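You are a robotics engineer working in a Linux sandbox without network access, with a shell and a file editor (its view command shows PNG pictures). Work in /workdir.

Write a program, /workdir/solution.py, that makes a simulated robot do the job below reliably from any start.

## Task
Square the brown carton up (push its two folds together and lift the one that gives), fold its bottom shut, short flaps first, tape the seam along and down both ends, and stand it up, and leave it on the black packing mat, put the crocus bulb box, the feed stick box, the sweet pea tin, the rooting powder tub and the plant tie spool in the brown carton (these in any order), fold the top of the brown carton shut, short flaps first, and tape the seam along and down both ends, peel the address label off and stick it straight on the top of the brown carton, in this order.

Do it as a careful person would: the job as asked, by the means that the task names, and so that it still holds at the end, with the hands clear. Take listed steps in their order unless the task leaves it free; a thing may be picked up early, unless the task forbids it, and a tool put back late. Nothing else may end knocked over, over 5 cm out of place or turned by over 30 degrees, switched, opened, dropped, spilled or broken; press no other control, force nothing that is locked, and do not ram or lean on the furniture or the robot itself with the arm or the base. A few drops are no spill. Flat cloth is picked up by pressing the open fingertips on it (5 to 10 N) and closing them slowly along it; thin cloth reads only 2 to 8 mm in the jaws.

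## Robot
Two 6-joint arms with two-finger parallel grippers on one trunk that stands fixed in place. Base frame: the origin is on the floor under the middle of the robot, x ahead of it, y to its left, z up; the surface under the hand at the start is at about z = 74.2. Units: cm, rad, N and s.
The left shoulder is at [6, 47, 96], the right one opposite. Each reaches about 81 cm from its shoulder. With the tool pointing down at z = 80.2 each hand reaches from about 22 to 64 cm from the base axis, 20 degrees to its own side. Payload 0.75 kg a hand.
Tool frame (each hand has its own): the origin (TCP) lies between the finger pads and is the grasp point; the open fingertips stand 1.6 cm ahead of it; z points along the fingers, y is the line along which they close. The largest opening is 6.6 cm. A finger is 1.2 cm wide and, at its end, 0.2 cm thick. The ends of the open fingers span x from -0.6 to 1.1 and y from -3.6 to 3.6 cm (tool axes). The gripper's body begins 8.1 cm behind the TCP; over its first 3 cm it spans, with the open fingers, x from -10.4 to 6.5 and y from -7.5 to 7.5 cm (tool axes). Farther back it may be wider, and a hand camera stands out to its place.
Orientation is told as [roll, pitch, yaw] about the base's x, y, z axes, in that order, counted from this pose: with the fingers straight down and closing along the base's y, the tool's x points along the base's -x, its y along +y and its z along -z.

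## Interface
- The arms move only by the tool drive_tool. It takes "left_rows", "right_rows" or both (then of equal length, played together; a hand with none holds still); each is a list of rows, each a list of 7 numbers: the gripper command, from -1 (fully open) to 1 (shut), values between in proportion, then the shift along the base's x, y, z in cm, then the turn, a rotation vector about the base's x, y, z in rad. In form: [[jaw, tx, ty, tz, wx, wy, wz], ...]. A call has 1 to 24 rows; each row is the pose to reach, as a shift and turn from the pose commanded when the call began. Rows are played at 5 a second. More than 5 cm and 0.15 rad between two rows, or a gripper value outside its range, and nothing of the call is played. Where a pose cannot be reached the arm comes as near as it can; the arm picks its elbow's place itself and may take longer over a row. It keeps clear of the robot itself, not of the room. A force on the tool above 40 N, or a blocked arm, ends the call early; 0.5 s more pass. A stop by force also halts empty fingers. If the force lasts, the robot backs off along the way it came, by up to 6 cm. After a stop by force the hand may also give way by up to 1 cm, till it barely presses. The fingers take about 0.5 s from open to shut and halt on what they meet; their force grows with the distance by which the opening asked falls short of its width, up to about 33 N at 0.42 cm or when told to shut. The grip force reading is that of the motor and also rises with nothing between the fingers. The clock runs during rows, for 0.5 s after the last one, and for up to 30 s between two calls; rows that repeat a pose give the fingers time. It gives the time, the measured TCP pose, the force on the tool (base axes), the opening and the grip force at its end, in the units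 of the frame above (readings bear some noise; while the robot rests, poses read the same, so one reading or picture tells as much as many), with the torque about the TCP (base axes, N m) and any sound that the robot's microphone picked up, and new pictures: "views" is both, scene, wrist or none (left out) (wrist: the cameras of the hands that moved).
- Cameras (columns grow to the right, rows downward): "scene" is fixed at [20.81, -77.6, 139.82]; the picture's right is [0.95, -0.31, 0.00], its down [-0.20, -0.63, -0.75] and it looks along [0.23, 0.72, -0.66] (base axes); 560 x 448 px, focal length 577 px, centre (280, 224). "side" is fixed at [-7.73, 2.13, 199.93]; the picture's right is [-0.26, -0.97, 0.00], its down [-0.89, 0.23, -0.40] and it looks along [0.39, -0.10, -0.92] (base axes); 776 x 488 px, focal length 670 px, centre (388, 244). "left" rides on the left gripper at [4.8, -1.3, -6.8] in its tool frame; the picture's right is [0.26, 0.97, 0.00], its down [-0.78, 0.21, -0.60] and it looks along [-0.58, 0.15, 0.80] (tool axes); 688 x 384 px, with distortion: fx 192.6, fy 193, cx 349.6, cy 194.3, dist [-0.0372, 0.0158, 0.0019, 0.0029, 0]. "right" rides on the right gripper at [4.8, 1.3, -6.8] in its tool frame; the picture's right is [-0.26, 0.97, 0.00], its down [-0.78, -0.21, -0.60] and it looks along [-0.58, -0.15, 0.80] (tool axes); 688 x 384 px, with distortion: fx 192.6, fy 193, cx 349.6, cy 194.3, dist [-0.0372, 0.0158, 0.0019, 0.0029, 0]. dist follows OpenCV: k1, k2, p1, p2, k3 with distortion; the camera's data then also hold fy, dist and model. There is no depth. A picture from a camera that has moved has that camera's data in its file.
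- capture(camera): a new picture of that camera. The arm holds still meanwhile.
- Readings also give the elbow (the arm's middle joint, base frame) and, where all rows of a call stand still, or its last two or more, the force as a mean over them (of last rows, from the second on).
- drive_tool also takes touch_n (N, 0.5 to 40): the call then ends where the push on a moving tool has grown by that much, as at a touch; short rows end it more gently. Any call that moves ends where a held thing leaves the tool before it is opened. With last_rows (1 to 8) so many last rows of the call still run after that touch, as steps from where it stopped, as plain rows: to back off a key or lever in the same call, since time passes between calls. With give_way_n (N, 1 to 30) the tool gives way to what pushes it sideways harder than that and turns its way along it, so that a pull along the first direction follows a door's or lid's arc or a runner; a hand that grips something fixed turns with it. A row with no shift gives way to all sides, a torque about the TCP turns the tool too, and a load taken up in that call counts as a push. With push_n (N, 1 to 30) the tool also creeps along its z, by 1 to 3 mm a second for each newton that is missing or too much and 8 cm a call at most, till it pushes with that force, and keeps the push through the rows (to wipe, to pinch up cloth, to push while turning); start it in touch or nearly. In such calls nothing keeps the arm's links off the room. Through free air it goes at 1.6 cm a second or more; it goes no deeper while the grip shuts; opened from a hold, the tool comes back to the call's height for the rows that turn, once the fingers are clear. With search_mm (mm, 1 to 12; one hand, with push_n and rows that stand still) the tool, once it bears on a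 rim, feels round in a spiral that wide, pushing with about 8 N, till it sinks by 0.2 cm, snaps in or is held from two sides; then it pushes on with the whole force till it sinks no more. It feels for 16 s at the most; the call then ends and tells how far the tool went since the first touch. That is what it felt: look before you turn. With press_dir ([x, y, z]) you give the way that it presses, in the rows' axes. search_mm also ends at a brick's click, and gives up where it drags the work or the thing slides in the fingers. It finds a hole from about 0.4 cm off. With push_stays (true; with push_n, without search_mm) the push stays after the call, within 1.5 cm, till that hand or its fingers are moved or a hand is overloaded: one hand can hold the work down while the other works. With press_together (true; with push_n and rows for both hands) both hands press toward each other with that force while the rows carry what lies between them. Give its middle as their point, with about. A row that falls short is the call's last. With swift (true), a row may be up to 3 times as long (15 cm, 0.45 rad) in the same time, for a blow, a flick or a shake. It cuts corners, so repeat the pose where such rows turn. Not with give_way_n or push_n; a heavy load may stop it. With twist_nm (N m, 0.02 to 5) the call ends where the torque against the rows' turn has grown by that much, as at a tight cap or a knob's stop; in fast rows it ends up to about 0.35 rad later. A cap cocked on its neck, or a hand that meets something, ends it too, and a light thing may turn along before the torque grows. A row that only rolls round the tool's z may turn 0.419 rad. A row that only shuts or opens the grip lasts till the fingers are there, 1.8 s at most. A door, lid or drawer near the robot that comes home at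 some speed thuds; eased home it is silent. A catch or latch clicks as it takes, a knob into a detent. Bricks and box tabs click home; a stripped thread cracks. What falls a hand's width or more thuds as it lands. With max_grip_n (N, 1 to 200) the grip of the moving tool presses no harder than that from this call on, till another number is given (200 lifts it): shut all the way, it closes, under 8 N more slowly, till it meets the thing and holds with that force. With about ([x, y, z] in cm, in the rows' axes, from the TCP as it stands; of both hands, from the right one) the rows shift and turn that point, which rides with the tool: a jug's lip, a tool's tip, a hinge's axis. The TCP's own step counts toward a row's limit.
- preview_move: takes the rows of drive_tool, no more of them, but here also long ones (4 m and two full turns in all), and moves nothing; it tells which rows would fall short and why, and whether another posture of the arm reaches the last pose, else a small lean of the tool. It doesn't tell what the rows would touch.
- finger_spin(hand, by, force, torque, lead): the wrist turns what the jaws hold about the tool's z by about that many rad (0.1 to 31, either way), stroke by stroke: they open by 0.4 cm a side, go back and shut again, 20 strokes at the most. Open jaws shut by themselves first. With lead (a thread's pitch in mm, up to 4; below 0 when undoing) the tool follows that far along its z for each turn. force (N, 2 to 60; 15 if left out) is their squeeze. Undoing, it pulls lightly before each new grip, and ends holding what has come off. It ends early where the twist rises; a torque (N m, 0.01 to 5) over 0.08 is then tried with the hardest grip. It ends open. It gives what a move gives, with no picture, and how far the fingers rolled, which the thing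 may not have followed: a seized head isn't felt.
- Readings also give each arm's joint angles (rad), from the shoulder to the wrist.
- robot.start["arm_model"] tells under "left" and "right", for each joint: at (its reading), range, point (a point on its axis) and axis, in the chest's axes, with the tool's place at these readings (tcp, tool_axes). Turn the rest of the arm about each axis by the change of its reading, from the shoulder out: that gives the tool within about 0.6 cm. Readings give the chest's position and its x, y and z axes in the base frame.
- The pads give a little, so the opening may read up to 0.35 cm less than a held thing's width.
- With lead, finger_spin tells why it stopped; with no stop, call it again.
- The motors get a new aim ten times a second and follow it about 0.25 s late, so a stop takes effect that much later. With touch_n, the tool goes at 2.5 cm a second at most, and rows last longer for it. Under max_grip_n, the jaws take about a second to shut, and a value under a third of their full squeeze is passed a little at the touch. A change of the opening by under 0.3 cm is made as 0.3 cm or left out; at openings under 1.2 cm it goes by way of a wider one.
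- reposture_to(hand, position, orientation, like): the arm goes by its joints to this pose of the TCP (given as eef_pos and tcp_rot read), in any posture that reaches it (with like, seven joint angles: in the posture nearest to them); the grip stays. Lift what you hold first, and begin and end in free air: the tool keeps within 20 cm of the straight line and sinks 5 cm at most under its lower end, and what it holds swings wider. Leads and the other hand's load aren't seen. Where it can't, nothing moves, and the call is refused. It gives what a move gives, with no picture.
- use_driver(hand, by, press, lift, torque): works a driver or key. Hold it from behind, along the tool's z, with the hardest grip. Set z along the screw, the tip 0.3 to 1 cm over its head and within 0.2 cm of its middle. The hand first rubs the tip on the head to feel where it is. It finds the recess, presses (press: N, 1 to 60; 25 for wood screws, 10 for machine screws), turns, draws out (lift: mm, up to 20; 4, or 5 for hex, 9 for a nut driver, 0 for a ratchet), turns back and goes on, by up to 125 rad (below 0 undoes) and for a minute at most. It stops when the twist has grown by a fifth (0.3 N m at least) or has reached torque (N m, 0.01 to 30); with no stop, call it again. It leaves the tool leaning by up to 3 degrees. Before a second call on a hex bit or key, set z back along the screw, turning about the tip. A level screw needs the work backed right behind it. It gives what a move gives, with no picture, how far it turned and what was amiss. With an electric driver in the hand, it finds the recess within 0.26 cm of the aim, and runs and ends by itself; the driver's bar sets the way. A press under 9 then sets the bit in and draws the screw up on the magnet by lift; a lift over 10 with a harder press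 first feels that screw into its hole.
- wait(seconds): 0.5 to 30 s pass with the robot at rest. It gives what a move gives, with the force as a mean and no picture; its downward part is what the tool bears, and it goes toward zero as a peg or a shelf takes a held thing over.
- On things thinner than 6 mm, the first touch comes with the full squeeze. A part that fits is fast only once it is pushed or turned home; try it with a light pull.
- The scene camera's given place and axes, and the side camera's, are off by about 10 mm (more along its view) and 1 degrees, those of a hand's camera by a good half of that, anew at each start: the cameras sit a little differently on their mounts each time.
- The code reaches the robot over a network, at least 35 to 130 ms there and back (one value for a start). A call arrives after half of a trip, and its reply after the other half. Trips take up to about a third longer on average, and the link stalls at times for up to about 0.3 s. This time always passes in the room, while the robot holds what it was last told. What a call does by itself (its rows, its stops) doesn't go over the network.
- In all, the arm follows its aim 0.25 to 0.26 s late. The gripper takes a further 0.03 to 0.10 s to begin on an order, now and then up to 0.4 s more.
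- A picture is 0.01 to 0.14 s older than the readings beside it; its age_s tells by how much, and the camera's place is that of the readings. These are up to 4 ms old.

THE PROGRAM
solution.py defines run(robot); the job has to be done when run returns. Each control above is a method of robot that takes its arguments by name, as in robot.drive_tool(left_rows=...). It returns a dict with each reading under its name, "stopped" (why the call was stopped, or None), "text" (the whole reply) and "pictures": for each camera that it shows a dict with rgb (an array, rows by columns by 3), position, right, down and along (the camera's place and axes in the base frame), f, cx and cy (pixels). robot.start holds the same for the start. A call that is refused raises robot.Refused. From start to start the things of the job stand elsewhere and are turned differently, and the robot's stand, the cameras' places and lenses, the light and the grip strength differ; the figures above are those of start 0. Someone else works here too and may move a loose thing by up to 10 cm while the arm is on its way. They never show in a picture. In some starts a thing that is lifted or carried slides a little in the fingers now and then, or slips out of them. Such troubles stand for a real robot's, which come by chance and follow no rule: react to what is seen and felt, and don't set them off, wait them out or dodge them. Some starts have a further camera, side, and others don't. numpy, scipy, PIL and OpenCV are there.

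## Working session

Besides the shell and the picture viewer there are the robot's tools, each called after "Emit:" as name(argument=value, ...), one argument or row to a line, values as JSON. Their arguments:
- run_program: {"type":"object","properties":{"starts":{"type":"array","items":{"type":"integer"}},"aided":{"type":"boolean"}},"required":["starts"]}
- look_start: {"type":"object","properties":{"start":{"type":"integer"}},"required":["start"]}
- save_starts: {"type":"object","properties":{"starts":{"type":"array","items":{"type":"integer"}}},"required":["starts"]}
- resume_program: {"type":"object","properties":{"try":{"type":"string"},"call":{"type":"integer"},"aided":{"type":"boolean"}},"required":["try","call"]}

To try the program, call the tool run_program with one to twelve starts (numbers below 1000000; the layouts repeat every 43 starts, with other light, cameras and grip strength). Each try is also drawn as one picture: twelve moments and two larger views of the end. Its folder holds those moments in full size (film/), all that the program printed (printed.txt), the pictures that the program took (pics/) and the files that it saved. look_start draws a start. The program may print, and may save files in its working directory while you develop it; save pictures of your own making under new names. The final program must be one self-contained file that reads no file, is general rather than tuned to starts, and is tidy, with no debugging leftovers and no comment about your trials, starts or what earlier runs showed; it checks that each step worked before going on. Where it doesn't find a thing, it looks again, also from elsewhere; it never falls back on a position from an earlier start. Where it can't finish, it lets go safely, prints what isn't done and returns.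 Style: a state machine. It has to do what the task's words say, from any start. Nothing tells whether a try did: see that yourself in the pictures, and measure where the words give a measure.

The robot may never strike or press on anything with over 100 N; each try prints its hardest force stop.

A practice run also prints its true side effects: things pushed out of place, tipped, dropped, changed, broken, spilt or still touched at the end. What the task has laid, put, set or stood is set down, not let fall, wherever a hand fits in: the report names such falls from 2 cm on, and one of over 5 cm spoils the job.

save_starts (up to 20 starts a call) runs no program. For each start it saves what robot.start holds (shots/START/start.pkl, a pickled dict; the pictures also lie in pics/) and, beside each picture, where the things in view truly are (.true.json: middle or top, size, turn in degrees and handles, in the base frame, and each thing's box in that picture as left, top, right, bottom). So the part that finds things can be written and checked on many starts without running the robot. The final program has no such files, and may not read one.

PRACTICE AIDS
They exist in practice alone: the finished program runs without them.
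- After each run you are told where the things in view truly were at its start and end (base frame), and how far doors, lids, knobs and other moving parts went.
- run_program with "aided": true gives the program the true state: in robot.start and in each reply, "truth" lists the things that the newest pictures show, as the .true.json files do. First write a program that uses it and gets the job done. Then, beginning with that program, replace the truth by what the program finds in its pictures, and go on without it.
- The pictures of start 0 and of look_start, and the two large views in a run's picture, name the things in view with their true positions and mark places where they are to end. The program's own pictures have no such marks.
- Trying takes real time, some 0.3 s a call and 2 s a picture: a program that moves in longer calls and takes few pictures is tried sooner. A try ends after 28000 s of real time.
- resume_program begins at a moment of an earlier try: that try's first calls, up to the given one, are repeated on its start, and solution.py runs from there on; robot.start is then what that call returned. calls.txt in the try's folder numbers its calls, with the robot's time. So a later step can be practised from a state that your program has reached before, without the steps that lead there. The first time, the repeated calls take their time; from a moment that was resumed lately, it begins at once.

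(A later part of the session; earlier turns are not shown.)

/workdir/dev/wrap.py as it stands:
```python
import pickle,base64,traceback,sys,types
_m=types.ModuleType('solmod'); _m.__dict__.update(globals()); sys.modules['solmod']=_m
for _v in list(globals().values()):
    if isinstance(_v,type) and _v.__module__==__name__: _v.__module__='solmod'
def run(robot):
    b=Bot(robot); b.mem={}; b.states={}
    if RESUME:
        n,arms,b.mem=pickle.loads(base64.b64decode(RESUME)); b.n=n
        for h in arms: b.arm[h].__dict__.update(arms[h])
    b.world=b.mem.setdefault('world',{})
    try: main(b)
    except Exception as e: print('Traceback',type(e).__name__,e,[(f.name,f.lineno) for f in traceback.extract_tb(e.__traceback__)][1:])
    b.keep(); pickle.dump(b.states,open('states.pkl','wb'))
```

```bash
cd /workdir && sed -n 1,330p src/70_job.py
```

```text
# ---------------------------------------------------------------------------- the job

SURVEY = [(34, 16, 100, 0, 0, 0), (25, 11, 106, -15, -20, 55), (24, 15, 94, -35, 15, 55), (33, 38, 98, -35, 25, 50),
          (30, 30, 104, 0, -15, 0), (32, 35, 108, 20, -25, -60), (34, 17, 93, 35, 20, -55), (28, 42, 102, 0, 0, -25)]
PITCHES = (0, -10, -20, 10, -30, 20, -40, -50)         # of a hand that takes a thing; below 0 toward its camera
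ROLLS = (0, 10, -10, 18, -18)           # of that hand; a low box yields to it
TRIES = 6
FOLD_HOLDS = (19, 0.9), (23, 1.1), (19, 0.7)           # left hand's lean, right one's height: the folds give only if pushed between the layers
HOVER, NEAR, FLOOR_Z = 5.0, 18.0, 75.0
SPLAYED = -40.0                         # how the long top flaps rest while the carton is packed
SLOTS = {'feed stick box': (3.4, 0.2, 16), 'crocus bulb box': (-3.0, 0.55, -12), 'sweet pea tin': (3.7, 2.75, 10),
         'rooting powder tub': (-2.8, 4.2, -5), 'plant tie spool': (3.2, 4.8, 5)}     # across, above the floor, hand's roll
CLOSING_YAW = -45.0                     # of the seam, for which both hands reach all flaps
ROLLER, GUN_MIDDLE = vec(18.6, 3.36, -0.8), vec(8.6, -0.6, -0.8)       # of the gun in the hand, in tool axes
GUN_ROLL = 5.5                          # by which the handle stays turned in the fingers
LABEL_BALLS = np.array([[0, -1, 5, 4], [0, -3, 8, 4]])
GUN_BALLS = np.array([[*ROLLER, 3.2], [15, 1, -.9, 3.5], [-4.9, 0, -.9, 2.5], [-9, 0, -.9, 2]]
                     + [[*vec(8.1, -2.3, -.9) + 3.2 * azimuth(angle), 3.3] for angle in range(0, 360, 60)])


def gun_tool(yaw, tilt):
    """Tool axes that stand the gun on its roller over a seam at that yaw, the handle tilted to lead the way."""
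    return frame(azimuth(yaw + 90), azimuth(yaw) * sin(tilt) - Z * cos(tilt)) @ about(X, GUN_ROLL)


def label_tool(yaw, dip=22.0):
    """Tool axes with the fingers one above the other, pointing along that yaw and a little down."""
    return leaning(-azimuth(yaw), 90 - dip, azimuth(yaw + 90))


def astride(thing, place, turn, pitch, roll=0.0):
    """A goal for the fingers on both sides of a thing that stands at place (x, y, yaw, z)."""
    x, y, yaw, z = place
    tool = about(Z, yaw + turn) @ about(X, roll) @ about(Y, pitch) @ DOWN
    return Goal(vec(x, y, z + max(0.8, thing.size[2] - 2, 0.3 + FULL_WIDTH / 2 * abs(sin(roll)))), tool)


def survey_goal(arm, x, y, z, roll, pitch, yaw):
    """A pose of the left hand, or its mirror image for the right one."""
    s = -SIGN[arm.side]
    return Goal(vec(x, s * (y + 3) - 3, z), about(Z, s * yaw) @ about(X, s * roll) @ about(Y, pitch) @ DOWN, point=ZERO)


def furniture(mat):
    """What stands fixed round a mat that has its middle there."""
    return dict(table=Solid((60, 0, TABLE_Z - 10), (200, 300, 20.2)), stand=STAND, pole=Solid((-8, 0, 120), (10, 10, 90)),
                planter=Solids(Solid(mat + vec(18.5, 48, 25 + up + 25), (width, width, 50), round=True)
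                               for up, width in ((0, 19), (5, 21.5), (10, 24))),
                leaflet=Solid(mat + vec(36.5, 19, 10.5), (10, 43, 31), about(Y, 30)))


class Job:
    """The state machine. Each state is a method that returns the name of the next one."""

    def __init__(self, link):
        self.robot = Robot(link)
        self.eyes = Eyes(self.robot)
        self.left, self.right = self.robot.arms
        self.mat, self.gun, self.label, self.carton = packing_mat(), TapeGun(), address_label(), flat_carton()
        self.goods = goods()            # those that are still to be packed
        self.in_hand = None             # (arm, thing, the goal at which it was taken)
        self.attempt = 0

    # ------------------------------------------------------------------------ looking

    def note(self, thing):
        self.robot.room[thing.name] = thing.solid()

    def viewpoint(self, arm, target, turn=0.0, distance=35.0):
        """A goal from which the hand's camera sees the target from that arm's side."""
        sight = -unit(azimuth(-SIGN[arm.side] * (105 + turn)) + Z)
        return Goal(target - distance * sight, frame(sight, -X) @ about(Y, 15), point=self.eyes.mounts[arm.side][0])

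    def look_at(self, target, turn=0.0, arms=None):
        """Take pictures with all cameras, those of the hands from the first viewpoint that is free."""
        robot, goals = self.robot, {}
        for arm, more in product(arms or robot.arms, (0, 25, 50, -25, 70)):
            goal = self.viewpoint(arm, target, turn + more)
            if arm not in goals and robot.clearance(arm, goal) > 1:
                goals[arm] = goal
        check(goals, 'there is no place to look from')
        robot.travel(goals)
        return self.eyes.look(*self.eyes.mounts)

    def search(self, thing, views):
        """Look for a thing all over the bench."""
        x, y = self.mat.pose[:2]
        taken = [self.robot.room[name] for name in ('carton', 'tape gun', 'feeder') if name != thing.name]
        return thing.find(views, (22, x + 24, y - 42, y + 60), taken)

    def see(self, thing, views):
        """Look for a thing where it was, then round there, then anywhere."""
        seen = thing.track(views) or thing.track(views, spread=3) or self.search(thing, views)
        self.note(thing)
        return seen

    def locate(self, thing, arms=None):
        """Look at a thing, again and from elsewhere till it is seen."""
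        for turn in (0, 25, -20, 10):
            before = thing.centre
            views = self.look_at(at_height(before, max(82, thing.base + thing.size[2] - 4)), turn, arms)
            if self.see(thing, views) and norm(thing.centre - before) < 5:
                return
        raise Failed('the %s is not to be seen' % thing.name)

    def park(self, *arms):
        self.robot.travel({arm: survey_goal(arm, *SURVEY[-1]) for arm in arms})

    # ------------------------------------------------------------------------ states

    def survey(self):
        """Look round, work out the true geometry of arms and cameras, and find all things."""
        robot, views = self.robot, []
        robot.room = dict(bench=Solid((60, 0, TABLE_Z), (200, 300, 20)), hanging=Solid((60, 36, 124), (30, 46, 52)),
                          back=Solid((80, 0, 85), (46, 90, 40)), pole=Solid((-8, 0, 120), (10, 10, 90)))
        for arm in robot.arms:
            robot.reposture(arm, arm.p + Z, DOWN, 1)
        for pose in SURVEY:
            robot.travel({arm: survey_goal(arm, *pose) for arm in robot.arms})
            views += self.eyes.look(*SIGN)
        views += self.eyes.look(*(name for name in self.eyes.mounts if name not in SIGN))
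        if min(map(self.eyes.calibrate(views).get, SIGN)) < 200:
            raise Failed('the cameras do not agree')
        views = views[:4] + views[8:10] + views[12:14] + views[16:]
        if not (self.carton.find(views, (22, 62, -45, 20))
                and self.mat.track(views, (*self.carton.pose[:2], 0), 5, rounds=20)):
            raise Failed('the carton is not to be seen on its mat')
        x, y = self.mat.pose[:2]
        if not (self.gun.find(views, (22, 72, y - 42, y - 10)) and self.label.find(views, (x + 12, x + 34, y - 26, y - 4))):
            raise Failed('the tape gun or the label is not to be seen')
        robot.room = furniture(vec(x, y, TABLE_Z))
        robot.room['feeder'] = Solids(Solid(self.label.centre + back * self.label.axes[:, 0], (11.8, width, 8), self.label.axes)
                                      for back, width in ((0, 8), (3.8, 13)))
        self.note(self.carton)
        self.note(self.gun)
        for thing in self.goods:
            if not self.search(thing, views):
                raise Failed('the %s is not to be seen' % thing.name)
            self.note(thing)
        ahead = max(37.5, x - 3.5)
        self.spot = vec(ahead, max(np.clip(-10, y - 8, y + 8), ahead - 51.5), 0)        # on the mat, in reach of both hands
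        self.stage = vec(max(27.5, x - 11.5), self.spot[1] + 23, TABLE_Z)
        return 'make_room'

    def at_fold(self, arm, pose, height=0.0, out=0.0, lean=14.0, along=0.0):
        """A goal for the edges of the left fingertips, or the right hand's outer pad, at a fold of the flat carton."""
        side = azimuth(pose[2] - 90 * SIGN[arm.side])
        place = vec(*pose[:2], MAT_Z + height) + (18.55 + out) * side
        if arm is self.left:
            return Goal(place, leaning(side, lean, -side), 5.3, TIP + 0.6 * X)
        return Goal(place + along * azimuth(pose[2]), leaning(side, 14, -azimuth(pose[2])), FULL_WIDTH, TIP - 3.3 * Y)

    def square_up(self):
        """Push the two folds of the flat carton together and lift the right one, which gives."""
        self.centre_flat_carton()
        check(any(self.press_folds(*hold) for hold in FOLD_HOLDS), 'the fold did not give')
        self.bend_over()
        return 'stand_on_top'

    def centre_flat_carton(self):
        """Take the flat carton between its folds and slide it to the middle of the mat."""
        robot, left, right = self.robot, self.left, self.right
        self.locate(self.carton)
        start, (x, y, _) = self.carton.pose, self.mat.pose

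        def room(pose, outs, *posture):
            return min(sum(min(robot.clearance(arm, self.at_fold(arm, pose, -0.5, out, *posture), ['table', 'carton']), 0.5)
                           for arm in robot.arms) for out in outs)

        lean, along = max(product(range(-1, 30, 3), (0, -2.4, 2.4)),
                          key=lambda posture: room(start, (0, 1.2), *posture) - abs(posture[0] - 8) / 100)
        end = max((vec(max(39, x - 2.5) + dx, y + dy, 0) for dx in (0, 2, -2) for dy in (0, -1, 1, -2, 2)),
                  key=lambda pose: room(pose, (0, 2), 19, along))

        def beside(arm, height, out=0.0, force=0.0, share=0.0):
            pose = start + (end - start) * share
            place, tool = self.at_fold(arm, pose, height, out, lean + (19 - lean) * share, along)[:2]
            return place, tool, force * azimuth(pose[2] + 90 * SIGN[arm.side])

        robot.travel({arm: self.at_fold(arm, start, 3.5, 0.9, lean, along) for arm in robot.arms})
        for height in (1.4, 0.7):
            robot.move_both(lambda arm: [beside(arm, height, 0.9)], step=1.2)
        robot.feel(robot.arms, -Z, 2.4)
        heights = {left: left.at[2] - MAT_Z + 0.05, right: right.at[2] - MAT_Z + 0.55}
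        robot.move_both(lambda arm: [beside(arm, heights[arm] + 0.6, 0.9), beside(arm, heights[arm], 0.5)])
        robot.settle(*robot.arms, within=0.1)
        robot.move_both(lambda arm: [beside(arm, heights[arm], 0, force) for force in (0, 4)], touching=True, step=0.4)
        dbg('touch %.2f' % norm(left.at - right.at))
        heights[left] -= 0.3
        robot.move_both(lambda arm: [beside(arm, heights[arm], 0, 4, share) for share in np.linspace(0, 1, 10)], touching=True)
        dbg('flat %.2f' % norm(left.at - right.at))
        check(norm(left.at - right.at) > 36.6, 'a finger slipped over a fold')
        self.carton.pose = end
        self.note(self.carton)

    def press_folds(self, lean, height):
        """Shove the carton against the resting right fingertip, raise that fold, and press till it gives."""
        robot, left, right = self.robot, self.left, self.right
        robot.move_both(lambda arm: [(None, None, ZERO)], touching=True)
        robot.move(right, (right.wanted - 0.7 * Y,), touching=True)
        robot.feel([right], -Z, 2.4)
        robot.rise(right, height)
        dbg('risen')
        rests = {right: right.at, left: vec(left.wanted[0], right.at[1] + 37.1, left.at[2] - 0.35)}
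        robot.move(left, (rests[left], leaning(Y, lean, -Y)), step=0.4, touching=True)
        dbg('shoved')

        def press(force, lift):
            robot.move_both(lambda arm: [(rests[arm] + (vec(0, lift ** 2 / 74, lift) if arm is right else ZERO), None,
                                          SIGN[arm.side] * force * (Y - lift / 37 * Z))], touching=True, step=0.6)
            dbg('f%d %.2f' % (force, norm(left.at - right.at)))
            return norm(left.at - right.at)

        flat = press(4, 0)
        check(flat > 36.4, 'a finger slipped over a fold')
        for force in range(7, 27, 3):
            given = flat - press(force, 5.3)
            check(given < 1.2 + force / 20, 'a finger slipped over a fold')
            if given > 0.3 + force / 100:
                return True
        press(6, 0)
        return False

    def bend_over(self):
        """Lead the lifted fold on and well past upright, so that the tube springs back to square."""
        robot, left, right = self.robot, self.left, self.right
        first, lean = left.at + 0.2 * Z, np.degrees(np.arccos(-left.goal[1][2, 2]))
        pinned, x = first - Y * np.clip(first[1] + 9, 0, 9), right.wanted[0]

        def pin(angle):
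            share = (cos(22) - cos(angle)) / (cos(22) - cos(70))
            return first + (pinned - first + 0.25 * Z) * share, leaning(Y, lean + (25 - lean) * share, -Y)

        def corner(angle, down=0.0):
            return vec(x, pin(min(angle, 70))[0][1] - 22 - 15 * cos(angle), MAT_Z + 0.35 + 15 * sin(angle) - down)

        robot.move_both(lambda arm: [(*pin(angle), -force * Y) if arm is left else (corner(angle), None, force * Y)
                                     for angle, force in zip(range(25, 71, 3), [6, 4, 3] + [1.5] * 13)], touching=True)
        dbg('70')
        robot.play({left: left.line(*[(pinned + (0.25 + share * 0.4) * Z, leaning(Y, 25 + 13 * share, -Y)) for share in np.linspace(0, 1, 8)]),
                    right: right.line(*[(corner(70 + 22 * share, 0.3 * share), leaning(-Y, 14 - 8 * share, -X), ZERO)
                                        for share in np.linspace(0, 1, 9)[1:]], (corner(92, 1.3),), step=2)})
        dbg('92')
        robot.move(left, (pinned + 2 * Y + 3 * Z, None, ZERO), (pinned + 12 * (Y + Z),))
        robot.move(right, *[(corner(*step),) for step in ((100, 1.3), (110, 1.1), (120, 0.9), (132, 0.8))], step=1, touching=True)
        dbg('132')
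        robot.wait(6)
        robot.move(right, *[(corner(*step),) for step in ((120, 0.2), (110, 0), (100, -0.3))],
                   (corner(90, -3) - Y,), (corner(90, -8) - 12 * Y,), step=2)
        tube = Tube(vec(*(pinned - 11.2 * Y)[:2], 0, 90))
        self.note(tube)
        self.locate(tube)
        check(abs(tube.pose[3] - 90) < 15, 'the carton does not stay square')
        self.carton = tube

    def stand_on_top(self):
        """Take the tube by a bottom flap and stand it on its top flaps."""
        robot, right, tube = self.robot, self.right, self.carton
        along, across = tube.axes.T[:2]
        grip, tool = tube.back_wall - 5.4 * along, frame(along, -across)
        robot.travel({self.left: survey_goal(self.left, *SURVEY[-1]),
                      right: Goal(grip - 10.5 * along + 2.2 * Z, tool, 6, ZERO)})
        robot.move(right, (grip - 4 * along + 2 * Z,), (grip - 2 * along,), (grip,), step=2)
        robot.settle(right)
        robot.set_opening(right, 0, rows=2)
        dbg('gripped')
        self.carton = carton = Carton(UPTURNED_RIM, (*self.spot[:2], CLOSING_YAW, 90 - tube.pose[3], 0, 0, 0, 0))
        end = carton.at(-7.7 * sin(carton.pose[3]), -7.7, 0.35)
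        robot.move(right, (grip + 7 * Z,), (at_height(grip, 102) + 2 * Y, about(across, 35) @ tool),
                   (at_height(end, 102), frame(-Z, -carton.e)), (end + 2 * Z,), step=2.5)
        robot.move(right, (end + 0.7 * Z,), step=1)
        robot.move(right, (end - 0.1 * Z,), step=0.5, touching=True)
        dbg('down')
        robot.set_opening(right, 3.3, rows=2)
        robot.shift(right, 11 * Z)
        self.note(carton)
        return 'fold_short_flaps'

    def slide_carton(self, end):
        """Take the carton between both hands and slide it to a pose (x, y, yaw)."""
        robot, carton = self.robot, self.carton
        start = carton.pose[:3]

        def on_wall(arm, share, force=0.0, out=0.0, up=0.0):
            x, y, yaw = start + (end - start) * [share ** 2, share ** 2, share * (2 - share)]
            along, side = azimuth(yaw), azimuth(yaw - 90 * SIGN[arm.side])
            lean = np.interp(yaw, (CLOSING_YAW, 15), (34, 18))
            return (vec(x, y, carton.rim - 2.5 + up) + (8.4 + out) * side - 4 * along,
                    leaning(unit(side - along), lean, side) if arm is self.left else leaning(side, 26, side), -force * side)

        robot.travel({arm: Goal(*on_wall(arm, 0, 0, 3, 4)[:2], 0 if arm is self.left else FULL_WIDTH) for arm in robot.arms})
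        steps = ([(0, 0, 2.5, 1), (0, 0, 0.7), (0, 2)] + [(share, 10) for share in np.linspace(0, 1, 14)]
                 + [(1, 2), (1, 0, 1), (1, 0, 3, 1), (1, 0, 5, 6)])
        robot.move_both(lambda arm: [on_wall(arm, *step) for step in steps], touching=True, step=9)
        carton.pose[:3] = end
        self.note(carton)
        self.locate(carton)
        check(norm((carton.pose[:3] - end) * [0.8, 1, 0.2]) < 3.5, 'the carton did not slide along')

    def straighten(self):
        """Look at the carton, and bring it back in line with its spot if it has been shoved aside or askew."""
        carton, across = self.carton, azimuth(CLOSING_YAW + 90)
        self.locate(carton)
        in_line = vec(*(carton.at() + across * ((self.spot - carton.at()) @ across))[:2], CLOSING_YAW)
        if norm((carton.pose[:3] - in_line) * [1, 1, 0.33]) > 3.2:
            self.slide_carton(in_line)

    def fold_short_flaps(self):
        carton = self.carton
        self.straighten()
        for which in (0, 1):
            if carton.flaps[which] < 90:
                self.fold_short_flap(which)
                carton.flaps[which] = 45
                self.locate(carton)
                check(carton.flaps_seen[which] > 22, 'a short flap still stands')
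                carton.flaps[which] = 90
        return 'seal'

    def fold_short_flap(self, which):
        """Press on the flap's edge with the sloping back of a finger, then pinch it against its wall."""
        robot, right, carton = self.robot, self.right, self.carton
        way, angle = (1, -1)[which], carton.flaps[which]
        out, hinge = way * azimuth(carton.pose[2] - carton.pose[3]), carton.at(11.15 * way)
        upright = frame(-Z, np.cross(out, Z) * way)

        def tool(lean):
            return about(np.cross(out, Z), lean) @ upright

        def on_edge(angle, force=0.0, up=0.0):
```

```bash
cd /workdir && cat tmp/look.py && cat dev2/wrap.py && cat mk && cat tools/last.py tools/lg.py
```

```text
def x_ends(self,name):
    robot,c=self.robot,self.carton; ims=[]
    for arm,s in ((self.right,1),(self.left,-1))[bool(self.in_hand):]:
        t=c.at(11.3*s,0,-3); goals=[]
        for dip,turn,roll,d in product((30,45,20,55),(0,30,-30),(-X,-Z,Y,-Y,X),(20,25)):
            sight=-(s*azimuth(c.pose[2]+turn)*cos(dip)+Z*sin(dip))
            g=Goal(t-d*sight,frame(sight,roll)@about(Y,15),point=self.eyes.mounts[arm.side][0])
            if robot.clearance(arm,g)>2.5: goals.append(g); break
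        if not goals: print('no view',s); ims.append(np.zeros((300,300,3),np.uint8)); continue
        try: robot.travel({arm:goals[0]})
        except Failed as e: print('no view',e); ims.append(np.zeros((300,300,3),np.uint8)); continue
        v=self.eyes.look(arm.side)[0]
        u,w=v.pixels(t[None])[0].astype(int); im=cv2.copyMakeBorder(v.rgb[:,:,::-1].copy(),200,200,200,200,0)
        ims.append(cv2.resize(im[w+115:w+285,u+115:u+285],(300,300),interpolation=cv2.INTER_CUBIC))
    cv2.imwrite(name,np.hstack(ims))
_pga=Job.put_gun_away
def put_gun_away(self):
    nxt=_pga(self); x_ends(self,'ends_%s.png'%('bottom' if nxt=='turn_over' else 'top')); return nxt
Job.put_gun_away=put_gun_away
def x_seal(self):
    self.attempt=0
    try: self.seal()
    except Failed as e:
        print('FAILED',e)
        for arm in self.right,self.left: self.draw_back(arm)
    else: self.robot.move(self.left, (None, None, ZERO), (self.left.wanted + 6 * self.carton.n + 5 * Z,))
    if self.in_hand: self.robot.travel({self.right:Goal(*self.on_seam(22,8,-10)[:2],0,ROLLER)})
    LINK.capture(camera='scene'); x_ends(self,'ends.png')
    return 'done'
def in_hand():
    LINK.capture(camera='right'); g=T('red tape gun'); R=JOB.right
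    if not g: return '-'
    h=(vec(*g['handles'][0])-R.p)@R.tool; c=(vec(*g['centre'])-R.p)@R.tool; d=c-h
    return 'h%s c%s lean %.1f w%.2f'%(h,c,np.degrees((d[2]-0.23)/9.35),R.width)
_tg=Job.take_gun
def take_gun(self):
    _tg(self); print('#%d inhand'%LINK.n,in_hand(),'roll',self.handle_roll())
Job.take_gun=take_gun
_os=Job.tape_end
def tape_end(self,end,heights,tilt):
    if end>0: print('#%d inhand'%LINK.n,in_hand())
    _os(self,end,heights,tilt)
Job.tape_end=tape_end

# ======== development wrapper
import pickle,base64,traceback,sys,types,zlib,time
np.set_printoptions(suppress=True,linewidth=220,precision=1)
_m=types.ModuleType('solmod'); sys.modules['solmod']=_m
TIMES=[]
class Link:
    def __init__(s,r,n=0):
        s.r=r; s.n=n; s.start=dict(r.start); s.Refused=r.Refused; s.truth=r.start.get('truth') or []; s.clock=r.start['clock']; s.last=r.start; s.known={}
        if not SIDE and 'pictures' in s.start: s.start['pictures']={k:v for k,v in s.start['pictures'].items() if k!='side'}
    def __getattr__(s,name):
        if name.startswith('__'): raise AttributeError(name)
        def f(**kw):
            t0=time.time(); c0=s.clock
            try: rep=getattr(s.r,name)(**kw)
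            finally: TIMES.append((s.n+1,name,round(c0,1),round(time.time()-t0,1)))
            s.n+=1; s.clock=rep.get('clock',s.clock)
            if 'left_eef_pos' in rep: s.last=rep
            s.truth=rep.get('truth') or s.truth
            watch(s)
            if rep.get('stopped'): print('  #%d STOP'%s.n,str(rep['stopped'])[:110])
            for k in rep:
                if 'out of reach' in k: print('  #%d REACH'%s.n,k[:5],str(rep[k])[:150])
            if rep.get('heard'): print('  #%d heard'%s.n,str(rep['heard']).replace('rip, ','r')[:80])
            return rep
        return f
    def __reduce__(s): return (int,())
MOVERS=('centre_flat_carton','press_folds','bend_over','stand_on_top','turn_over','swing_round','slide_over')
def watch(s):
    fs=[f.name for f in traceback.extract_stack()[2:-2]]; fs=[f for f in fs if hasattr(Job,f) or f in ('travel','settle','set_opening')]; fs=[f for f in fs if f!='step']
    held=JOB.in_hand[1].name if 'JOB' in globals() and JOB.in_hand else '?'
    for t in s.truth:
        n=t['name']
        if 'centre' not in t or 'carton ' in n: continue
        p=vec(*t['centre'],t.get('yaw',0),t.get('tilt',0)); q=s.known.get(n)
        if q is None: s.known[n]=p; continue
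        d=p-q; d[3]=wrap(d[3])
        if norm(d[:3])>0.9 or abs(d[3])>6 or abs(d[4])>8:
            s.known[n]=p
            inside=hasattr(JOB.carton,'rim') and n!='brown carton' and norm(p[:2]-JOB.carton.pose[:2])<9 and 'set_down' not in fs
            if held in n or inside or (n=='brown carton' and any(f in MOVERS for f in fs) and 'travel' not in fs) or ('label' in n and 'put_label_on' in fs): continue
            print('  #%d MOVED'%s.n,n,'by',d,'in','>'.join(fs[-3:]))
def T(name):
    for t in LINK.truth:
        if t['name']==name: return t
def carton_truth():
    o=[]
    for t in LINK.truth:
        n=t['name']
        if n=='brown carton': o.append('_%s y%.0f t%.0f'%(vec(*t['centre']),t['yaw'],t['tilt']))
        elif 'now' in t and (not FLAPS or 'wall' in n or FLAPS in n): o.append('%s%d'%(''.join(w[0] for w in n.split()[2:]),t['now']))
    return ' '.join(sorted(o))
def dbg(tag='',*cams):
    for c in cams: LINK.capture(camera=c)
    if QUIET: return
    print('#%d'%LINK.n,tag,*['%s%s F%s w%.1f'%(a.side[0],a.at-a.wanted,np.round(LINK.last[a.side+'_contact_force']).astype(int),a.width) for a in JOB.robot.arms if a.side[0] in ARMS],carton_truth())
def good_dbg(tag,arm,thing,*cams):
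    if QUIET>1: return
    for c in cams[:0 if QUIET else 9]: LINK.capture(camera=c)
    t=T(thing.name); c=JOB.carton; s=''
    if t:
        d=vec(*t['centre'])-arm.at; s='rel%s z%.1f yaw%.0f tilt%.0f'%(d,t['centre'][2],t['yaw'],t['tilt'])
        if hasattr(c,'rim'): k=vec(*t['centre'])-c.at(); s+=' sn%s'%vec(k@c.e,k@c.n)
    print('#%d'%LINK.n,tag,arm.side[0],arm.at-arm.wanted,'w%.2f'%arm.width,s)
def gun_dbg(carton,cam='scene'):
    if QUIET: return
    LINK.capture(camera=cam); R=JOB.right; e,n,c=carton.e,carton.n,carton.at(); d=R.at-c; g=T('red tape gun'); tr=''
    if g:
        v=vec(*g['handles'][0])-g['centre']; th=np.degrees(np.arctan2(-v@e,v[2]))-10.2; p=g['centre']+gun_tool(carton.pose[2],th)@about(X,-GUN_ROLL)@vec(14.15,5.05,0)-c; w=unit(v); side=np.degrees(np.arcsin(w@n)); tr=vec(p@e,p@n-15*(w@n),p[2],th,side,g['yaw'],g['tilt'])
        open('gun.txt','a').write(repr((LINK.n,g,T('brown carton'),R.p.tolist(),R.tool.tolist(),carton.pose.tolist(),carton.rim))+'\n')
        if T('brown carton'):
            t=T('brown carton'); ee=azimuth(t['yaw']); cc=vec(*t['centre'])-7.67*np.cross(Z,ee)*(1 if carton.rim<90 else -1); ee=ee*np.sign(ee@e); k=c+tr[0]*e+tr[1]*n-cc; tr=vec(k@ee,k@np.cross(Z,ee),*tr[2:5])
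    print('#%d'%LINK.n,vec(d@e,d@n,d[2]),'rel',tr,'F',np.round(np.array(LINK.last['right_contact_force'])@carton.axes).astype(int),'w%.2f'%R.width,true_carton(carton))
def true_carton(carton):
    t=T('brown carton')
    if not t: return ''
    e=azimuth(t['yaw']); c=vec(*t['centre'])-7.67*np.cross(Z,e)*(1 if carton.rim<90 else -1); d=c-carton.at()
    return 'carton off %s'%vec(d@carton.e,d@carton.n,wrap(t['yaw']-carton.pose[2],180))
def overlay(views,shapes,name):
    ims=[]
    for v in views:
        im=v.rgb[:,:,::-1].copy(); im[~v.open]=im[~v.open]*0.7+np.array([60,0,0]); pts=[]
        for faces in shapes:
            for P in faces[0]:
                for a,b in zip(P,np.roll(P,1,0)):
                    L=a+(b-a)*np.linspace(0,1,8)[:,None]; L=L[v.homogeneous(L)[:,2]>1]
                    if len(L)>1:
                        uv=v.pixels(L); uv=uv[np.abs(uv).max(1)<3000]; pts.append(uv)
                        if len(uv)>1: cv2.polylines(im,[(uv*16).astype(np.int32)],False,(0,0,255),1,cv2.LINE_AA,4)
        c=np.median(np.vstack(pts),0) if pts else np.array([300,200]); x=int(np.clip(c[0]-190,0,im.shape[1]-380)); y=int(np.clip(c[1]-170,0,im.shape[0]-340))
        ims.append(im[y:y+340,x:x+380])
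    cv2.imwrite(name,np.hstack(ims))
_track=Thing.track
def track(s,views,guess=None,spread=1.0,**k):
    g=vec(*(s.pose if guess is None else guess)); _r=s.refine; Q=[]
    def refine(*a,**kw): Q.append(_r(*a,**kw)); return Q[-1]
    s.refine=refine
    try: ok=_track(s,views,guess,spread,**k)
    finally: del s.refine
    if STATE!='survey':
        p,q=Q[-1]; print('#%d see %s'%(LINK.n,s.name),p,'q%.1f'%q,'moved %.1f'%norm((p-g)[:2]),(true_carton(s) if hasattr(s,'rim') else '')+carton_truth() if s.name=='carton' else T(s.name) and (T(s.name)['centre'],T(s.name).get('yaw'),T(s.name).get('tilt')))
        overlay(views,s.shapes(p[None]),'fit%03d_%s.png'%(LINK.n,s.name.split()[0]))
        if DUMP:
            for v in views: v.colours=None
            pickle.dump((views,s,g,p,LINK.truth),open('fit%03d.pkl'%LINK.n,'wb'))
    return ok
Thing.track=track
_m.__dict__.update(globals())
for _v in list(globals().values()):
    if isinstance(_v,type) and _v.__module__==__name__: _v.__module__='solmod'
def key_of(rep): return tuple(np.round([rep['clock'],*rep['left_eef_pos'],*rep['right_eef_pos']],1))
def run(robot):
    global LINK,JOB,STATE
    stdout=sys.stdout; sys.stdout=open('log.txt','w',buffering=1)
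    states={}; LINK=Link(robot); STATE='survey'; t0=time.time()
    if robot.start['clock']>0.5:
        key=min(RESUME,key=lambda k:sum(abs(a-b)*w for a,b,w in zip(k,key_of(robot.start),[0.1]+[1]*6)))
        assert abs(key[0]-robot.start['clock'])<15,'wrong call'
        LINK.n,STATE,JOB=pickle.loads(zlib.decompress(base64.b64decode(RESUME[key]))); JOB.robot.link=LINK; STATE=FIRST or STATE
    else: JOB=Job(LINK)
    try:
        while True:
            states[LINK.n]=(STATE,key_of(dict(LINK.last,clock=LINK.clock)),base64.b64encode(zlib.compress(pickle.dumps((LINK.n,STATE,JOB)))).decode())
            if STATE=='done' or (STATE==STOP and len(states)>1) or len(states)>COUNT: break
            print('== #%d t%.0f r%.0f'%(LINK.n,LINK.clock,time.time()-t0),STATE)
            STATE=globals()[STATE](JOB) if STATE.startswith('x_') else JOB.step(STATE) if hasattr(JOB,'step') else getattr(JOB,STATE)()
    except Exception as e: print('Traceback',type(e).__name__,e,[(f.name,f.lineno) for f in traceback.extract_tb(e.__traceback__)][1:])
    print('end #%d t%.0f real %.0f'%(LINK.n,LINK.clock,time.time()-t0)); pickle.dump(states,open('states.pkl','wb')); pickle.dump((t0,time.time(),TIMES),open('times.pkl','wb'))
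    sys.stdout.close(); sys.stdout=stdout
    print(time.strftime('%H:%M:%S',time.gmtime(t0)),*[l[:150] for l in open('log.txt') if not l.startswith(('#','==','  #'))],sep=' ',end='')
#!/usr/bin/env python3
# mk [-r RUN[,RUN] STATE[:k]|CALL] [NAME=value ...] [files...]
import sys,pickle,os,py_compile,glob
os.chdir('/workdir'); a=sys.argv[1:]; res={}
if a and a[0]=='-r':
    for run in sorted(r for p in a[1].split(',') for r in glob.glob('runs/%s*'%p)):
        if not os.path.exists(run+'/states.pkl'): continue
        S=pickle.load(open(run+'/states.pkl','rb')); name,_,k=a[2].partition(':')
        hits=[n for n,v in S.items() if v[0]==name or str(n)==name]
        for n in (hits if k=='*' else hits[int(k or 0):int(k or 0)+1]): res[S[n][1]]=S[n][2]; print(run[5:],n,end='; ')
    a=a[3:]
opt=dict(COUNT=999,STOP=None,FIRST=None,SIDE=False,QUIET=False,DUMP=False,ARMS='lr',FLAPS='')
for x in a:
    if '=' in x: k,v=x.split('=',1); opt[k]=int(v) if v.isdigit() else v
src=''.join(open(f).read() for f in sorted(glob.glob('src/*.py'))+[x for x in a if '=' not in x])
src+='\n'+''.join('%s=%r\n'%kv for kv in opt.items())+'RESUME=%r\n'%res+open('dev2/wrap.py').read()
open('solution.py','w').write(src); py_compile.compile('solution.py',doraise=True)
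import sys,glob,subprocess
n=int(sys.argv[1]); pat=sys.argv[2] if len(sys.argv)>2 else ''
runs=sorted(glob.glob('/workdir/runs/*_start*'),key=lambda r:(int(r.split('/')[-1].split('_')[0]),r))
for r in runs[-n:]:
    a,b=r.split('/')[-1].split('_start'); print('--',a,b)
    print(subprocess.run(['python3','tools/lg.py',a,b,'0','99999',pat],capture_output=True,text=True,cwd='/workdir').stdout,end='')
"""lg.py RUN START [from_call] [to_call] [regex]: compact log"""
import sys,re
run,st=sys.argv[1:3]; a=int(sys.argv[3]) if len(sys.argv)>3 else 0; b=int(sys.argv[4]) if len(sys.argv)>4 else 99999; pat=sys.argv[5] if len(sys.argv)>5 else ''
n=0
for l in open('runs/%s_start%s/log.txt'%(run,st)):
    m=re.match(r'[= ]*#(\d+)',l)
    if m: n=int(m[1])
    if not a<=n<=b: continue
    if pat and l.startswith('#') and not re.search(pat,l): continue
    l=re.sub(r' [bflr]bf(-?[0-2]|8[89]|9[01])\b','',l); l=re.sub(r' (bw|lw|rw)(8[5-9]|9[0-5])\b','',l); l=re.sub(r' +',' ',l).replace('[ ','[').replace(' ]',']').replace('carton off','off').replace('. ',' ').replace('.]',']').replace('-0 ','0 ').replace('; the commanded pose is now the measured one','')
    print(l.rstrip()[:200])
```

```bash
cd /workdir && sed -n 330,640p src/70_job.py
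```

```text
        def on_edge(angle, force=0.0, up=0.0):
            edge = hinge + FLAP * (Z * cos(angle) - out * sin(angle))
            return edge + 2.5 * (out * cos(24) - Z * sin(24)) + up * Z, tool(42), -force * (Z + 0.2 * out)

        robot.travel({right: Goal(*on_edge(angle - 5, 0, 3)[:2], FULL_WIDTH, TIP - 3.5 * Y * np.sign(upright[:, 1] @ out))})
        robot.move(right, on_edge(angle, 0, 1))
        robot.move(right, on_edge(angle), on_edge(angle + 2, 3.5),
                   *[on_edge(step, np.interp(step, (20, 40), (7, 4.2))) for step in np.arange(angle + 12, 62, 8)],
                   *[(hinge - 5.4 * out + up * Z, tool(lean), -4.9 * Z) for up, lean in ((1.5, 29), (0.7, 10), (0.1, 0))],
                   (hinge - 4.2 * out - 3 * Z, about(np.cross(Z, upright[:, 0]), 10) @ upright), step=1, touching=True)
        robot.set_opening(right, 1.7)
        dbg('pinched')
        robot.wait(5)
        robot.set_opening(right, 5.5)
        robot.shift(right, 12 * Z)

    def seal(self):
        """Fold the long flaps down, hold them, and tape the seam."""
        carton = self.carton
        if self.attempt:
            carton.flaps[2:] = 20
            self.straighten()
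            carton.flaps[2:] = np.clip(carton.flaps_seen[2:] - 15, SPLAYED, 20)
        self.fold_long_flaps()
        carton.flaps[2] = 70
        self.locate(carton, [self.right])
        check(carton.flaps_seen[2] > 62, 'a long flap has sprung up')
        carton.flaps[2] = 90
        self.note(carton)
        self.take_gun()
        self.tape_seam()
        return 'put_gun_away'

    def put_gun_away(self):
        if self.in_hand:
            self.robot.move(self.left, (None, None, ZERO), (self.left.wanted + 6 * self.carton.n + 5 * Z,))
            self.put_gun_back()
        return 'turn_over' if self.carton.rim == UPTURNED_RIM else 'slide_over'

    def fold_long_flaps(self):
        """Push the flaps down in turn, the other hand steadying the carton; then the left one holds both."""
        robot, left, right, carton = self.robot, self.left, self.right, self.carton
        e, n = carton.e, carton.n
        tools = {left: leaning(0.64 * n - 0.77 * e, 50, -0.77 * n - 0.64 * e) @ about(Z, -20), right: leaning(-n, 24, -n)}
        first = {left: carton.flaps[2], right: carton.flaps[3]}

        def on_flap(arm, angle, force=0.0, up=0.0, back=0.0, lever=5.8):
            out, late = -SIGN[arm.side] * n, np.clip((angle - 40) / 45, 0, 1)
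            along, lever = (3.7, lever - 0.2 * late) if arm is right else (0.5 - 0.8 * late, lever - 0.7 * late)
            place = (carton.at(along, 0, 0.35 + up) + (7.7 + back) * out
                     + lever * (Z * cos(angle) - out * sin(angle)) + 0.5 * (out * cos(angle) + Z * sin(angle)))
            return place, tools[arm], -force * (out * cos(angle - 20 + 20 * late) + Z * sin(angle - 20 + 20 * late))

        def pushing(arm):
            forces = (2, 6, 7, 12) if arm is right else (2, 8, 9, 12)
            return [(angle, np.interp(angle, (first[arm], max(first[arm], 0) + 15, 60, 90), forces))
                    for angle in np.linspace(first[arm], 90, 16)]

        def steadying(force=0.0, back=0.0):
            return on_flap(left, first[left], 0, 0, back, 2)[0] + e, tools[left], -force * n

        robot.travel({arm: Goal(*on_flap(arm, first[arm] - 10, 0, 3, 3)[:2], opening)
                      for arm, opening in ((right, FULL_WIDTH), (left, 0))})
        robot.move_both(lambda arm: [steadying(0, 2) if arm is left else on_flap(right, first[right], 0, 0, 2)])
        robot.move_both(lambda arm: [steadying(force * np.interp(angle, (30, 85), (0.7, 0.15))) if arm is left else
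                                     on_flap(right, angle, force) for angle, force in [(first[right], 0)] + pushing(right)],
                        touching=True)
        dbg('right down')
        carton.pose[:2] += n[:2] * np.clip((left.at - left.wanted) @ n, -2.5, 2.5)
        robot.move(left, steadying(0, 1), on_flap(left, first[left], 0, 0, 1),
                   *[on_flap(left, *step) for step in pushing(left)], touching=True)
        dbg('down')
        robot.move(left, *[on_flap(left, *step) for step in ((88, 8), (86, 4), (80, 0), (70, 0, 0.5), (60, 0, 1, 1), (50, 0, 2, 2))])
        robot.move(left, (carton.at(-5, 2, 7), leaning(-e, 48, -Z)), opening=FULL_WIDTH)
        robot.move(left, (carton.at(-5, 1, 3), None, -2 * Z), (carton.at(-5, 0, 0.55), None, -16 * Z), step=1, touching=True)
        robot.move(right, (None, None, ZERO), (right.wanted + 5 * Z - 3 * n,))
        dbg('held')
        carton.flaps[:] = 90
        self.note(carton)

    def turn_over(self):
        """Take the carton by two opposite corners, roll it over in the air and stand it on its taped bottom."""
        robot, carton = self.robot, self.carton
        self.locate(carton)
        start, end = carton.at(0, 0, -6.7), at_height(self.spot, MAT_Z + 7)
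        top = vec(min(start[0], end[0], 38) - 1, (start[1] + end[1]) / 2, 94.5)
        over = about(carton.e - carton.n, 180) @ carton.axes
        landed = about(Z, CLOSING_YAW - carton.pose[2]) @ over

        def at_corner(arm, middle, axes, pitch, force=10.0, out=0.0):
            e, n, up = axes.T
            corner, inward = SIGN[arm.side] * (HALF_LENGTH * e - HALF_WIDTH * n), SIGN[arm.side] * unit(n - e)
            return (middle + corner + inward * (3.3 - out - 0.6 * abs(sin(pitch))),
                    frame(inward * cos(pitch) - up * sin(pitch), up), -force * unit(corner))

        def hold(steps, **options):
            robot.move_both(lambda arm: [at_corner(arm, *step) for step in steps], touching=True, step=9, **options)

        robot.travel({arm: Goal(*at_corner(arm, start, carton.axes, 30, 0, 6)[:2]) for arm in robot.arms})
        robot.settle(*robot.arms)
        hold([(start, carton.axes, 30, 0, out) for out in (4, 2, 1.2, 0.6, 0.2)]
             + [(start, carton.axes, 30, force) for force in (2, 5, 8, 10, 10)])
        span = norm(self.left.at - self.right.at)
        dbg('held %.2f' % span)
        hold([(start + (top - start) * [t * t, t * t, t], carton.axes, 30 - 20 * t) for t in np.linspace(0, 1, 9)]
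             + [(top, about(carton.e - carton.n, angle) @ carton.axes, 10 * cos(angle)) for angle in range(5, 181, 5)])
        dbg('rolled %.2f' % norm(self.left.at - self.right.at))
        hold([(end + (top - end) * [t * t, t * t, t], between((end, landed), (top, over), t)[1], 28 * t - 38)
              for t in np.linspace(1, 0.04, 13)] + [(end - down * Z, landed, -38) for down in (0, 0.4, 0.8, 0.8)])
        dbg('landed %.2f' % norm(self.left.at - self.right.at))
        hold([(end + up * Z, landed, -38, force, out)
              for force, out, up in ((5, 0, -0.4), (0, 0, 0), (0, 1, 0), (0, 3, 0), (0, 5, 1), (0, 7, 4), (0, 8, 8), (0, 8, 12))])
        self.carton = Carton(UPRIGHT_RIM, (*end[:2], CLOSING_YAW + 90, 0, 0, 0, 0, 0))
        self.note(self.carton)
        return 'open_top'

    def open_top(self):
        """Bend the long top flaps outward, to make way for the hand."""
        robot, carton = self.robot, self.carton
        self.locate(carton)

        def in_flap(arm, angle, force=0.0, up=0.0):
            out = -SIGN[arm.side] * carton.n
            face = out * cos(angle) - Z * sin(angle)
            return (carton.at(0, 0, up) + 7.5 * out + 5.5 * (out * sin(angle) + Z * cos(angle)) - 0.6 * face,
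                    leaning(out, 40, out), force * face)

        robot.travel({arm: Goal(*in_flap(arm, -25, 0, 6)[:2], 0) for arm in robot.arms})
        robot.settle(*robot.arms)
        robot.move_both(lambda arm: [in_flap(arm, -25), in_flap(arm, -10, 1)]
                        + [in_flap(arm, angle, 2) for angle in np.linspace(0, 75, 9)], touching=True, step=1.5)
        dbg('splayed')
        robot.wait(2)
        robot.move_both(lambda arm: [in_flap(arm, 55, 0, 1), in_flap(arm, 20, 0, 3), in_flap(arm, 20, 0, 9)], step=2)
        carton.flaps[2:] = SPLAYED
        self.note(carton)
        self.locate(carton)
        check(carton.flaps_seen[2:].mean() < -15, 'the long top flaps are still in the way')
        return 'swing_round'

    def swing_round(self):
        """Take the carton by an end wall and turn it on the mat to where it is packed and shut."""
        robot, right, carton = self.robot, self.right, self.carton
        start, end = carton.pose[:3], vec(*self.spot[:2], CLOSING_YAW + 180)

        def on_wall(share, up):
            x, y, yaw = start + (end - start) * share
            return vec(x, y, carton.rim + up) - 11.2 * azimuth(yaw), leaning(-azimuth(yaw + 90), 12, azimuth(yaw + 90))

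        robot.travel({self.left: survey_goal(self.left, *SURVEY[-1]), right: Goal(*on_wall(0, 10), 5)})
        robot.move(right, on_wall(0, -0.3))
        robot.settle(right)
        robot.set_opening(right, 0, rows=2)
        dbg('wall')
        check(0.1 < right.width < 0.8, 'the end wall is not in the hand')
        robot.move(right, *[on_wall(share, -0.2) for share in np.linspace(0, 1, 13)], step=2, touching=True)
        robot.set_opening(right, 4.3)
        robot.shift(right, 11 * Z)
        carton.pose = vec(*end[:2], CLOSING_YAW, *carton.pose[[3, 5, 4, 7, 6]])
        self.note(carton)
        self.locate(carton)
        return 'pack'

    # ------------------------------------------------------------------------ the goods

    def grips(self, arm, thing, place, need, pitches=PITCHES, rolls=(0,), skip=()):
        """The ways (turn, pitch, roll) for a hand to come down astride a thing there with room to spare, handiest first."""
        ahead = heading(place[:2] - arm.true.shoulder[:2])
        turns = sorted(range(0, 360, 180 if thing.period else 30), key=lambda turn: abs(wrap(place[2] + turn - ahead)))
        for roll, pitch, turn in product(rolls if thing.period else (0,), pitches, turns):
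            tip, tool = astride(thing, place, turn, pitch, roll)[:2]
            if all(self.robot.clearance(arm, Goal(tip + up * Z, tool), (thing.name, *skip)) > need for up in (0.6, HOVER)):
                yield turn, pitch, roll

    def plan(self, arm, thing, places):
        """A grip on the thing, and the first of the places where it can be set down with that grip; or None."""
        for need in (0.9, 0.4, 0):
            tried = set()
            for grip in self.grips(arm, thing, thing.place, need, rolls=ROLLS):
                for place in () if grip[1] in tried else places:
                    for release in self.grips(arm, thing, place, need, grip[1:2]):
                        return grip, place, release
                tried.add(grip[1])

    def hover_over(self, arm, thing, grip):
        """Bring the hand over a thing, with its camera looking at a slant, and see that the thing is still there."""
        robot, before = self.robot, thing.pose
        tip, tool = astride(thing, thing.place, *grip)[:2]
        goals = [Goal(tip + HOVER * Z + share * max(0, 3 + 0.15 * grip[1]) * np.cross(tool[:, 1], -Z), tool) for share in (1, 0.5, 0)]
        robot.travel({arm: next((goal for goal in goals if robot.clearance(arm, goal) > 0.8), goals[-1])})
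        views = self.eyes.look(arm.side)
        others = [name for name in self.eyes.mounts if name != arm.side]
        if not (thing.track(views) or thing.track(views + self.eyes.look(*others), judge=max)):
            self.look_for(thing)
            raise Failed('the %s is not where it was' % thing.name)
        self.note(thing)
        check(norm((thing.pose - before) * [1, 1, 0.1]) < 2.5, 'the %s has moved' % thing.name)

    def pick_up(self, arm, thing, grip):
        """Look at the thing from just above, take it and lift it."""
        robot = self.robot
        self.hover_over(arm, thing, grip)
        tip, tool = astride(thing, thing.place, *grip)[:2]
        robot.move(arm, (tip + 4 * Z, tool), (tip + 3 * Z,))
        robot.settle(arm)
        robot.move(arm, (tip,), step=1)
        robot.settle(arm, within=0.35, times=1)
        good_dbg('astride %s' % (grip,), arm, thing)
        check(arm.at[2] - tip[2] < 1, 'a finger has landed on the %s' % thing.name)
        if grip[2]:
            robot.move(arm, (tip - 0.03 * abs(grip[2]) * Z,), touching=True)
        robot.set_opening(arm, 0, rows=2)
        self.in_hand = arm, thing, (tip, tool)
        self.check_grip()
        del robot.room[thing.name]
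        ends = np.outer([-1, 0, 1], np.cross(tool[:, 1], Z)) * (thing.size[0] - thing.size[1]) / 2
        arm.carried = np.c_[(thing.centre + ends - tip) @ tool + TIP, np.full(3, thing.size[1] / 2 + 0.2)]
        robot.move(arm, (tip + HOVER * Z,), step=2)
        good_dbg('lifted', arm, thing)

    def check_grip(self):
        arm, thing, _ = self.in_hand
        check(-0.8 < arm.width - thing.size[1] < 0.6, 'the %s is not in the hand' % thing.name)

    def set_down(self, tip, tool, up=HOVER, width=None):
        """Carry the thing in the hand to above its place, lower it, let go and draw back."""
        robot, (arm, thing, _) = self.robot, self.in_hand
        robot.travel({arm: Goal(tip + up * Z, tool, 0)}, speed=0.8)
        if width is None:
            self.check_grip()
        robot.move(arm, (tip + 2.5 * Z,), step=2.5)
        robot.settle(arm)
        robot.move(arm, (tip + 0.1 * Z,), step=0.8, touching=True)
        good_dbg('set', arm, thing)
        if width is None:
            self.check_grip()
            check(arm.at[2] - tip[2] < 2, 'the %s does not go down to its place' % thing.name)
        robot.set_opening(arm, min(FULL_WIDTH, arm.width + 1.2), rows=2)
        self.in_hand = None
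        arm.empty_hand()
        robot.move(arm, (tip + 3 * Z - 1.5 * tool[:, 1] * tool[2, 1],), step=1.5, touching=True)
        robot.move(arm, (tip + up * Z,), opening=FULL_WIDTH)
        good_dbg('left', arm, thing)

    def bring(self, arm, thing, places):
        """Move a thing to the first of the places that will do. False if the arm has no way to."""
        plan = self.plan(arm, thing, places)
        if plan:
            grip, place, release = plan
            self.park(self.robot.other(arm))
            self.pick_up(arm, thing, grip)
            self.set_down(*astride(thing, place, *release)[:2])
            thing.pose, thing.base = place[:3], place[3]
            self.note(thing)
        return bool(plan)

    def look_for(self, thing):
        """Look all over the bench for one of the goods."""
        robot, views = self.robot, []
        for pose in (SURVEY[k] for k in (7, 4, 0, 5, 3, 1)):
            goals = {arm: survey_goal(arm, *pose) for arm in robot.arms}
            robot.travel({arm: goal for arm, goal in goals.items() if robot.clearance(arm, goal) > 2})
            views += self.eyes.look(*(SIGN if views else self.eyes.mounts))
            for thing.base in sorted({thing.base, TABLE_Z}, reverse=True) if len(views) > 5 else ():
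                if self.see(thing, views):
                    return
        raise Failed('the %s is not to be seen' % thing.name)

    def keep_out(self):
        """Where no goods may stand: round the carton's spot, and where goods pass from hand to hand."""
        return [Solid(at_height(self.spot, TABLE_Z), (33, 33, 20), round=True),
                Solid(self.stage, (13, 13, 20), round=True)]

    def is_in_the_way(self, thing):
        robot, zones = self.robot, self.keep_out()[:1 if thing is self.goods[0] else 2]
        if any(thing.solid().distance(at_height(zone.centre, thing.centre[2])) < zone.half[0] for zone in zones):
            return True
        others = [name for name in robot.room if name != thing.name]
        if self.carton.flat and max(robot.clearance(self.left, self.at_fold(self.left, self.carton.pose, 0, 0.9, lean), others)
                                    for lean in (2, 14)) < -0.2:
            return True
        robot.room['open carton'] = Carton(UPRIGHT_RIM, (*self.spot[:2], CLOSING_YAW, 0, 0, 0, SPLAYED, SPLAYED)).solid()
        hemmed_in = not any(self.grips(self.left, thing, thing.place, 0.3, rolls=ROLLS[:3], skip=[other.name for other in self.goods]))
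        del robot.room['open carton']
        return hemmed_in

    def free_places(self, thing, shunned):
        """Places to the left of the mat that are clear of everything and far from the shunned things, the nearest first."""
        x, y = self.mat.pose[:2]
        solids = Solids(self.keep_out() + [other.solid() for other in self.goods if other is not thing]
                        + [Solid(other.centre, (2 * NEAR - 10, 2 * NEAR - 10, 20), round=True) for other in shunned])
        places = [vec(px, py, heading(vec(px, py) - self.left.true.shoulder[:2]), TABLE_Z)
                  for px in np.arange(x - 9, x + 19, 3) for py in np.arange(max(y + 31, 12), 50, 3)]
        places = [place for place in places if solids.distance(at_height(place, TABLE_Z + 1)) > thing.size[0] / 2 + 3.5]
        return sorted(places, key=lambda place: norm(place[:2] - thing.pose[:2]))

    def move_aside(self, thing, shunned=()):
        """Bring a thing to a free place; the right hand passes it on by way of the flat carton."""
        x, y = self.carton.pose[:2]
        return (self.bring(self.left, thing, self.free_places(thing, shunned))
                or self.carton.flat and thing.base == TABLE_Z
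                and self.bring(self.right, thing, [vec(x - 3, min(y + 12, 0), yaw, MAT_Z + 1.1) for yaw in (90, 60)]))

    def clear_round(self, thing):
        """Move aside one of the goods that hem a thing in."""
        gaps = {other: norm(other.centre - thing.centre) for other in self.goods if other is not thing}
        check(any(self.move_aside(other, [thing]) for other in sorted(gaps, key=gaps.get) if gaps[other] < NEAR),
              'no hand gets at the %s' % thing.name)

    def make_room(self):
        """Move aside the goods that will be in the way, or that no hand will get at once the carton stands."""
```

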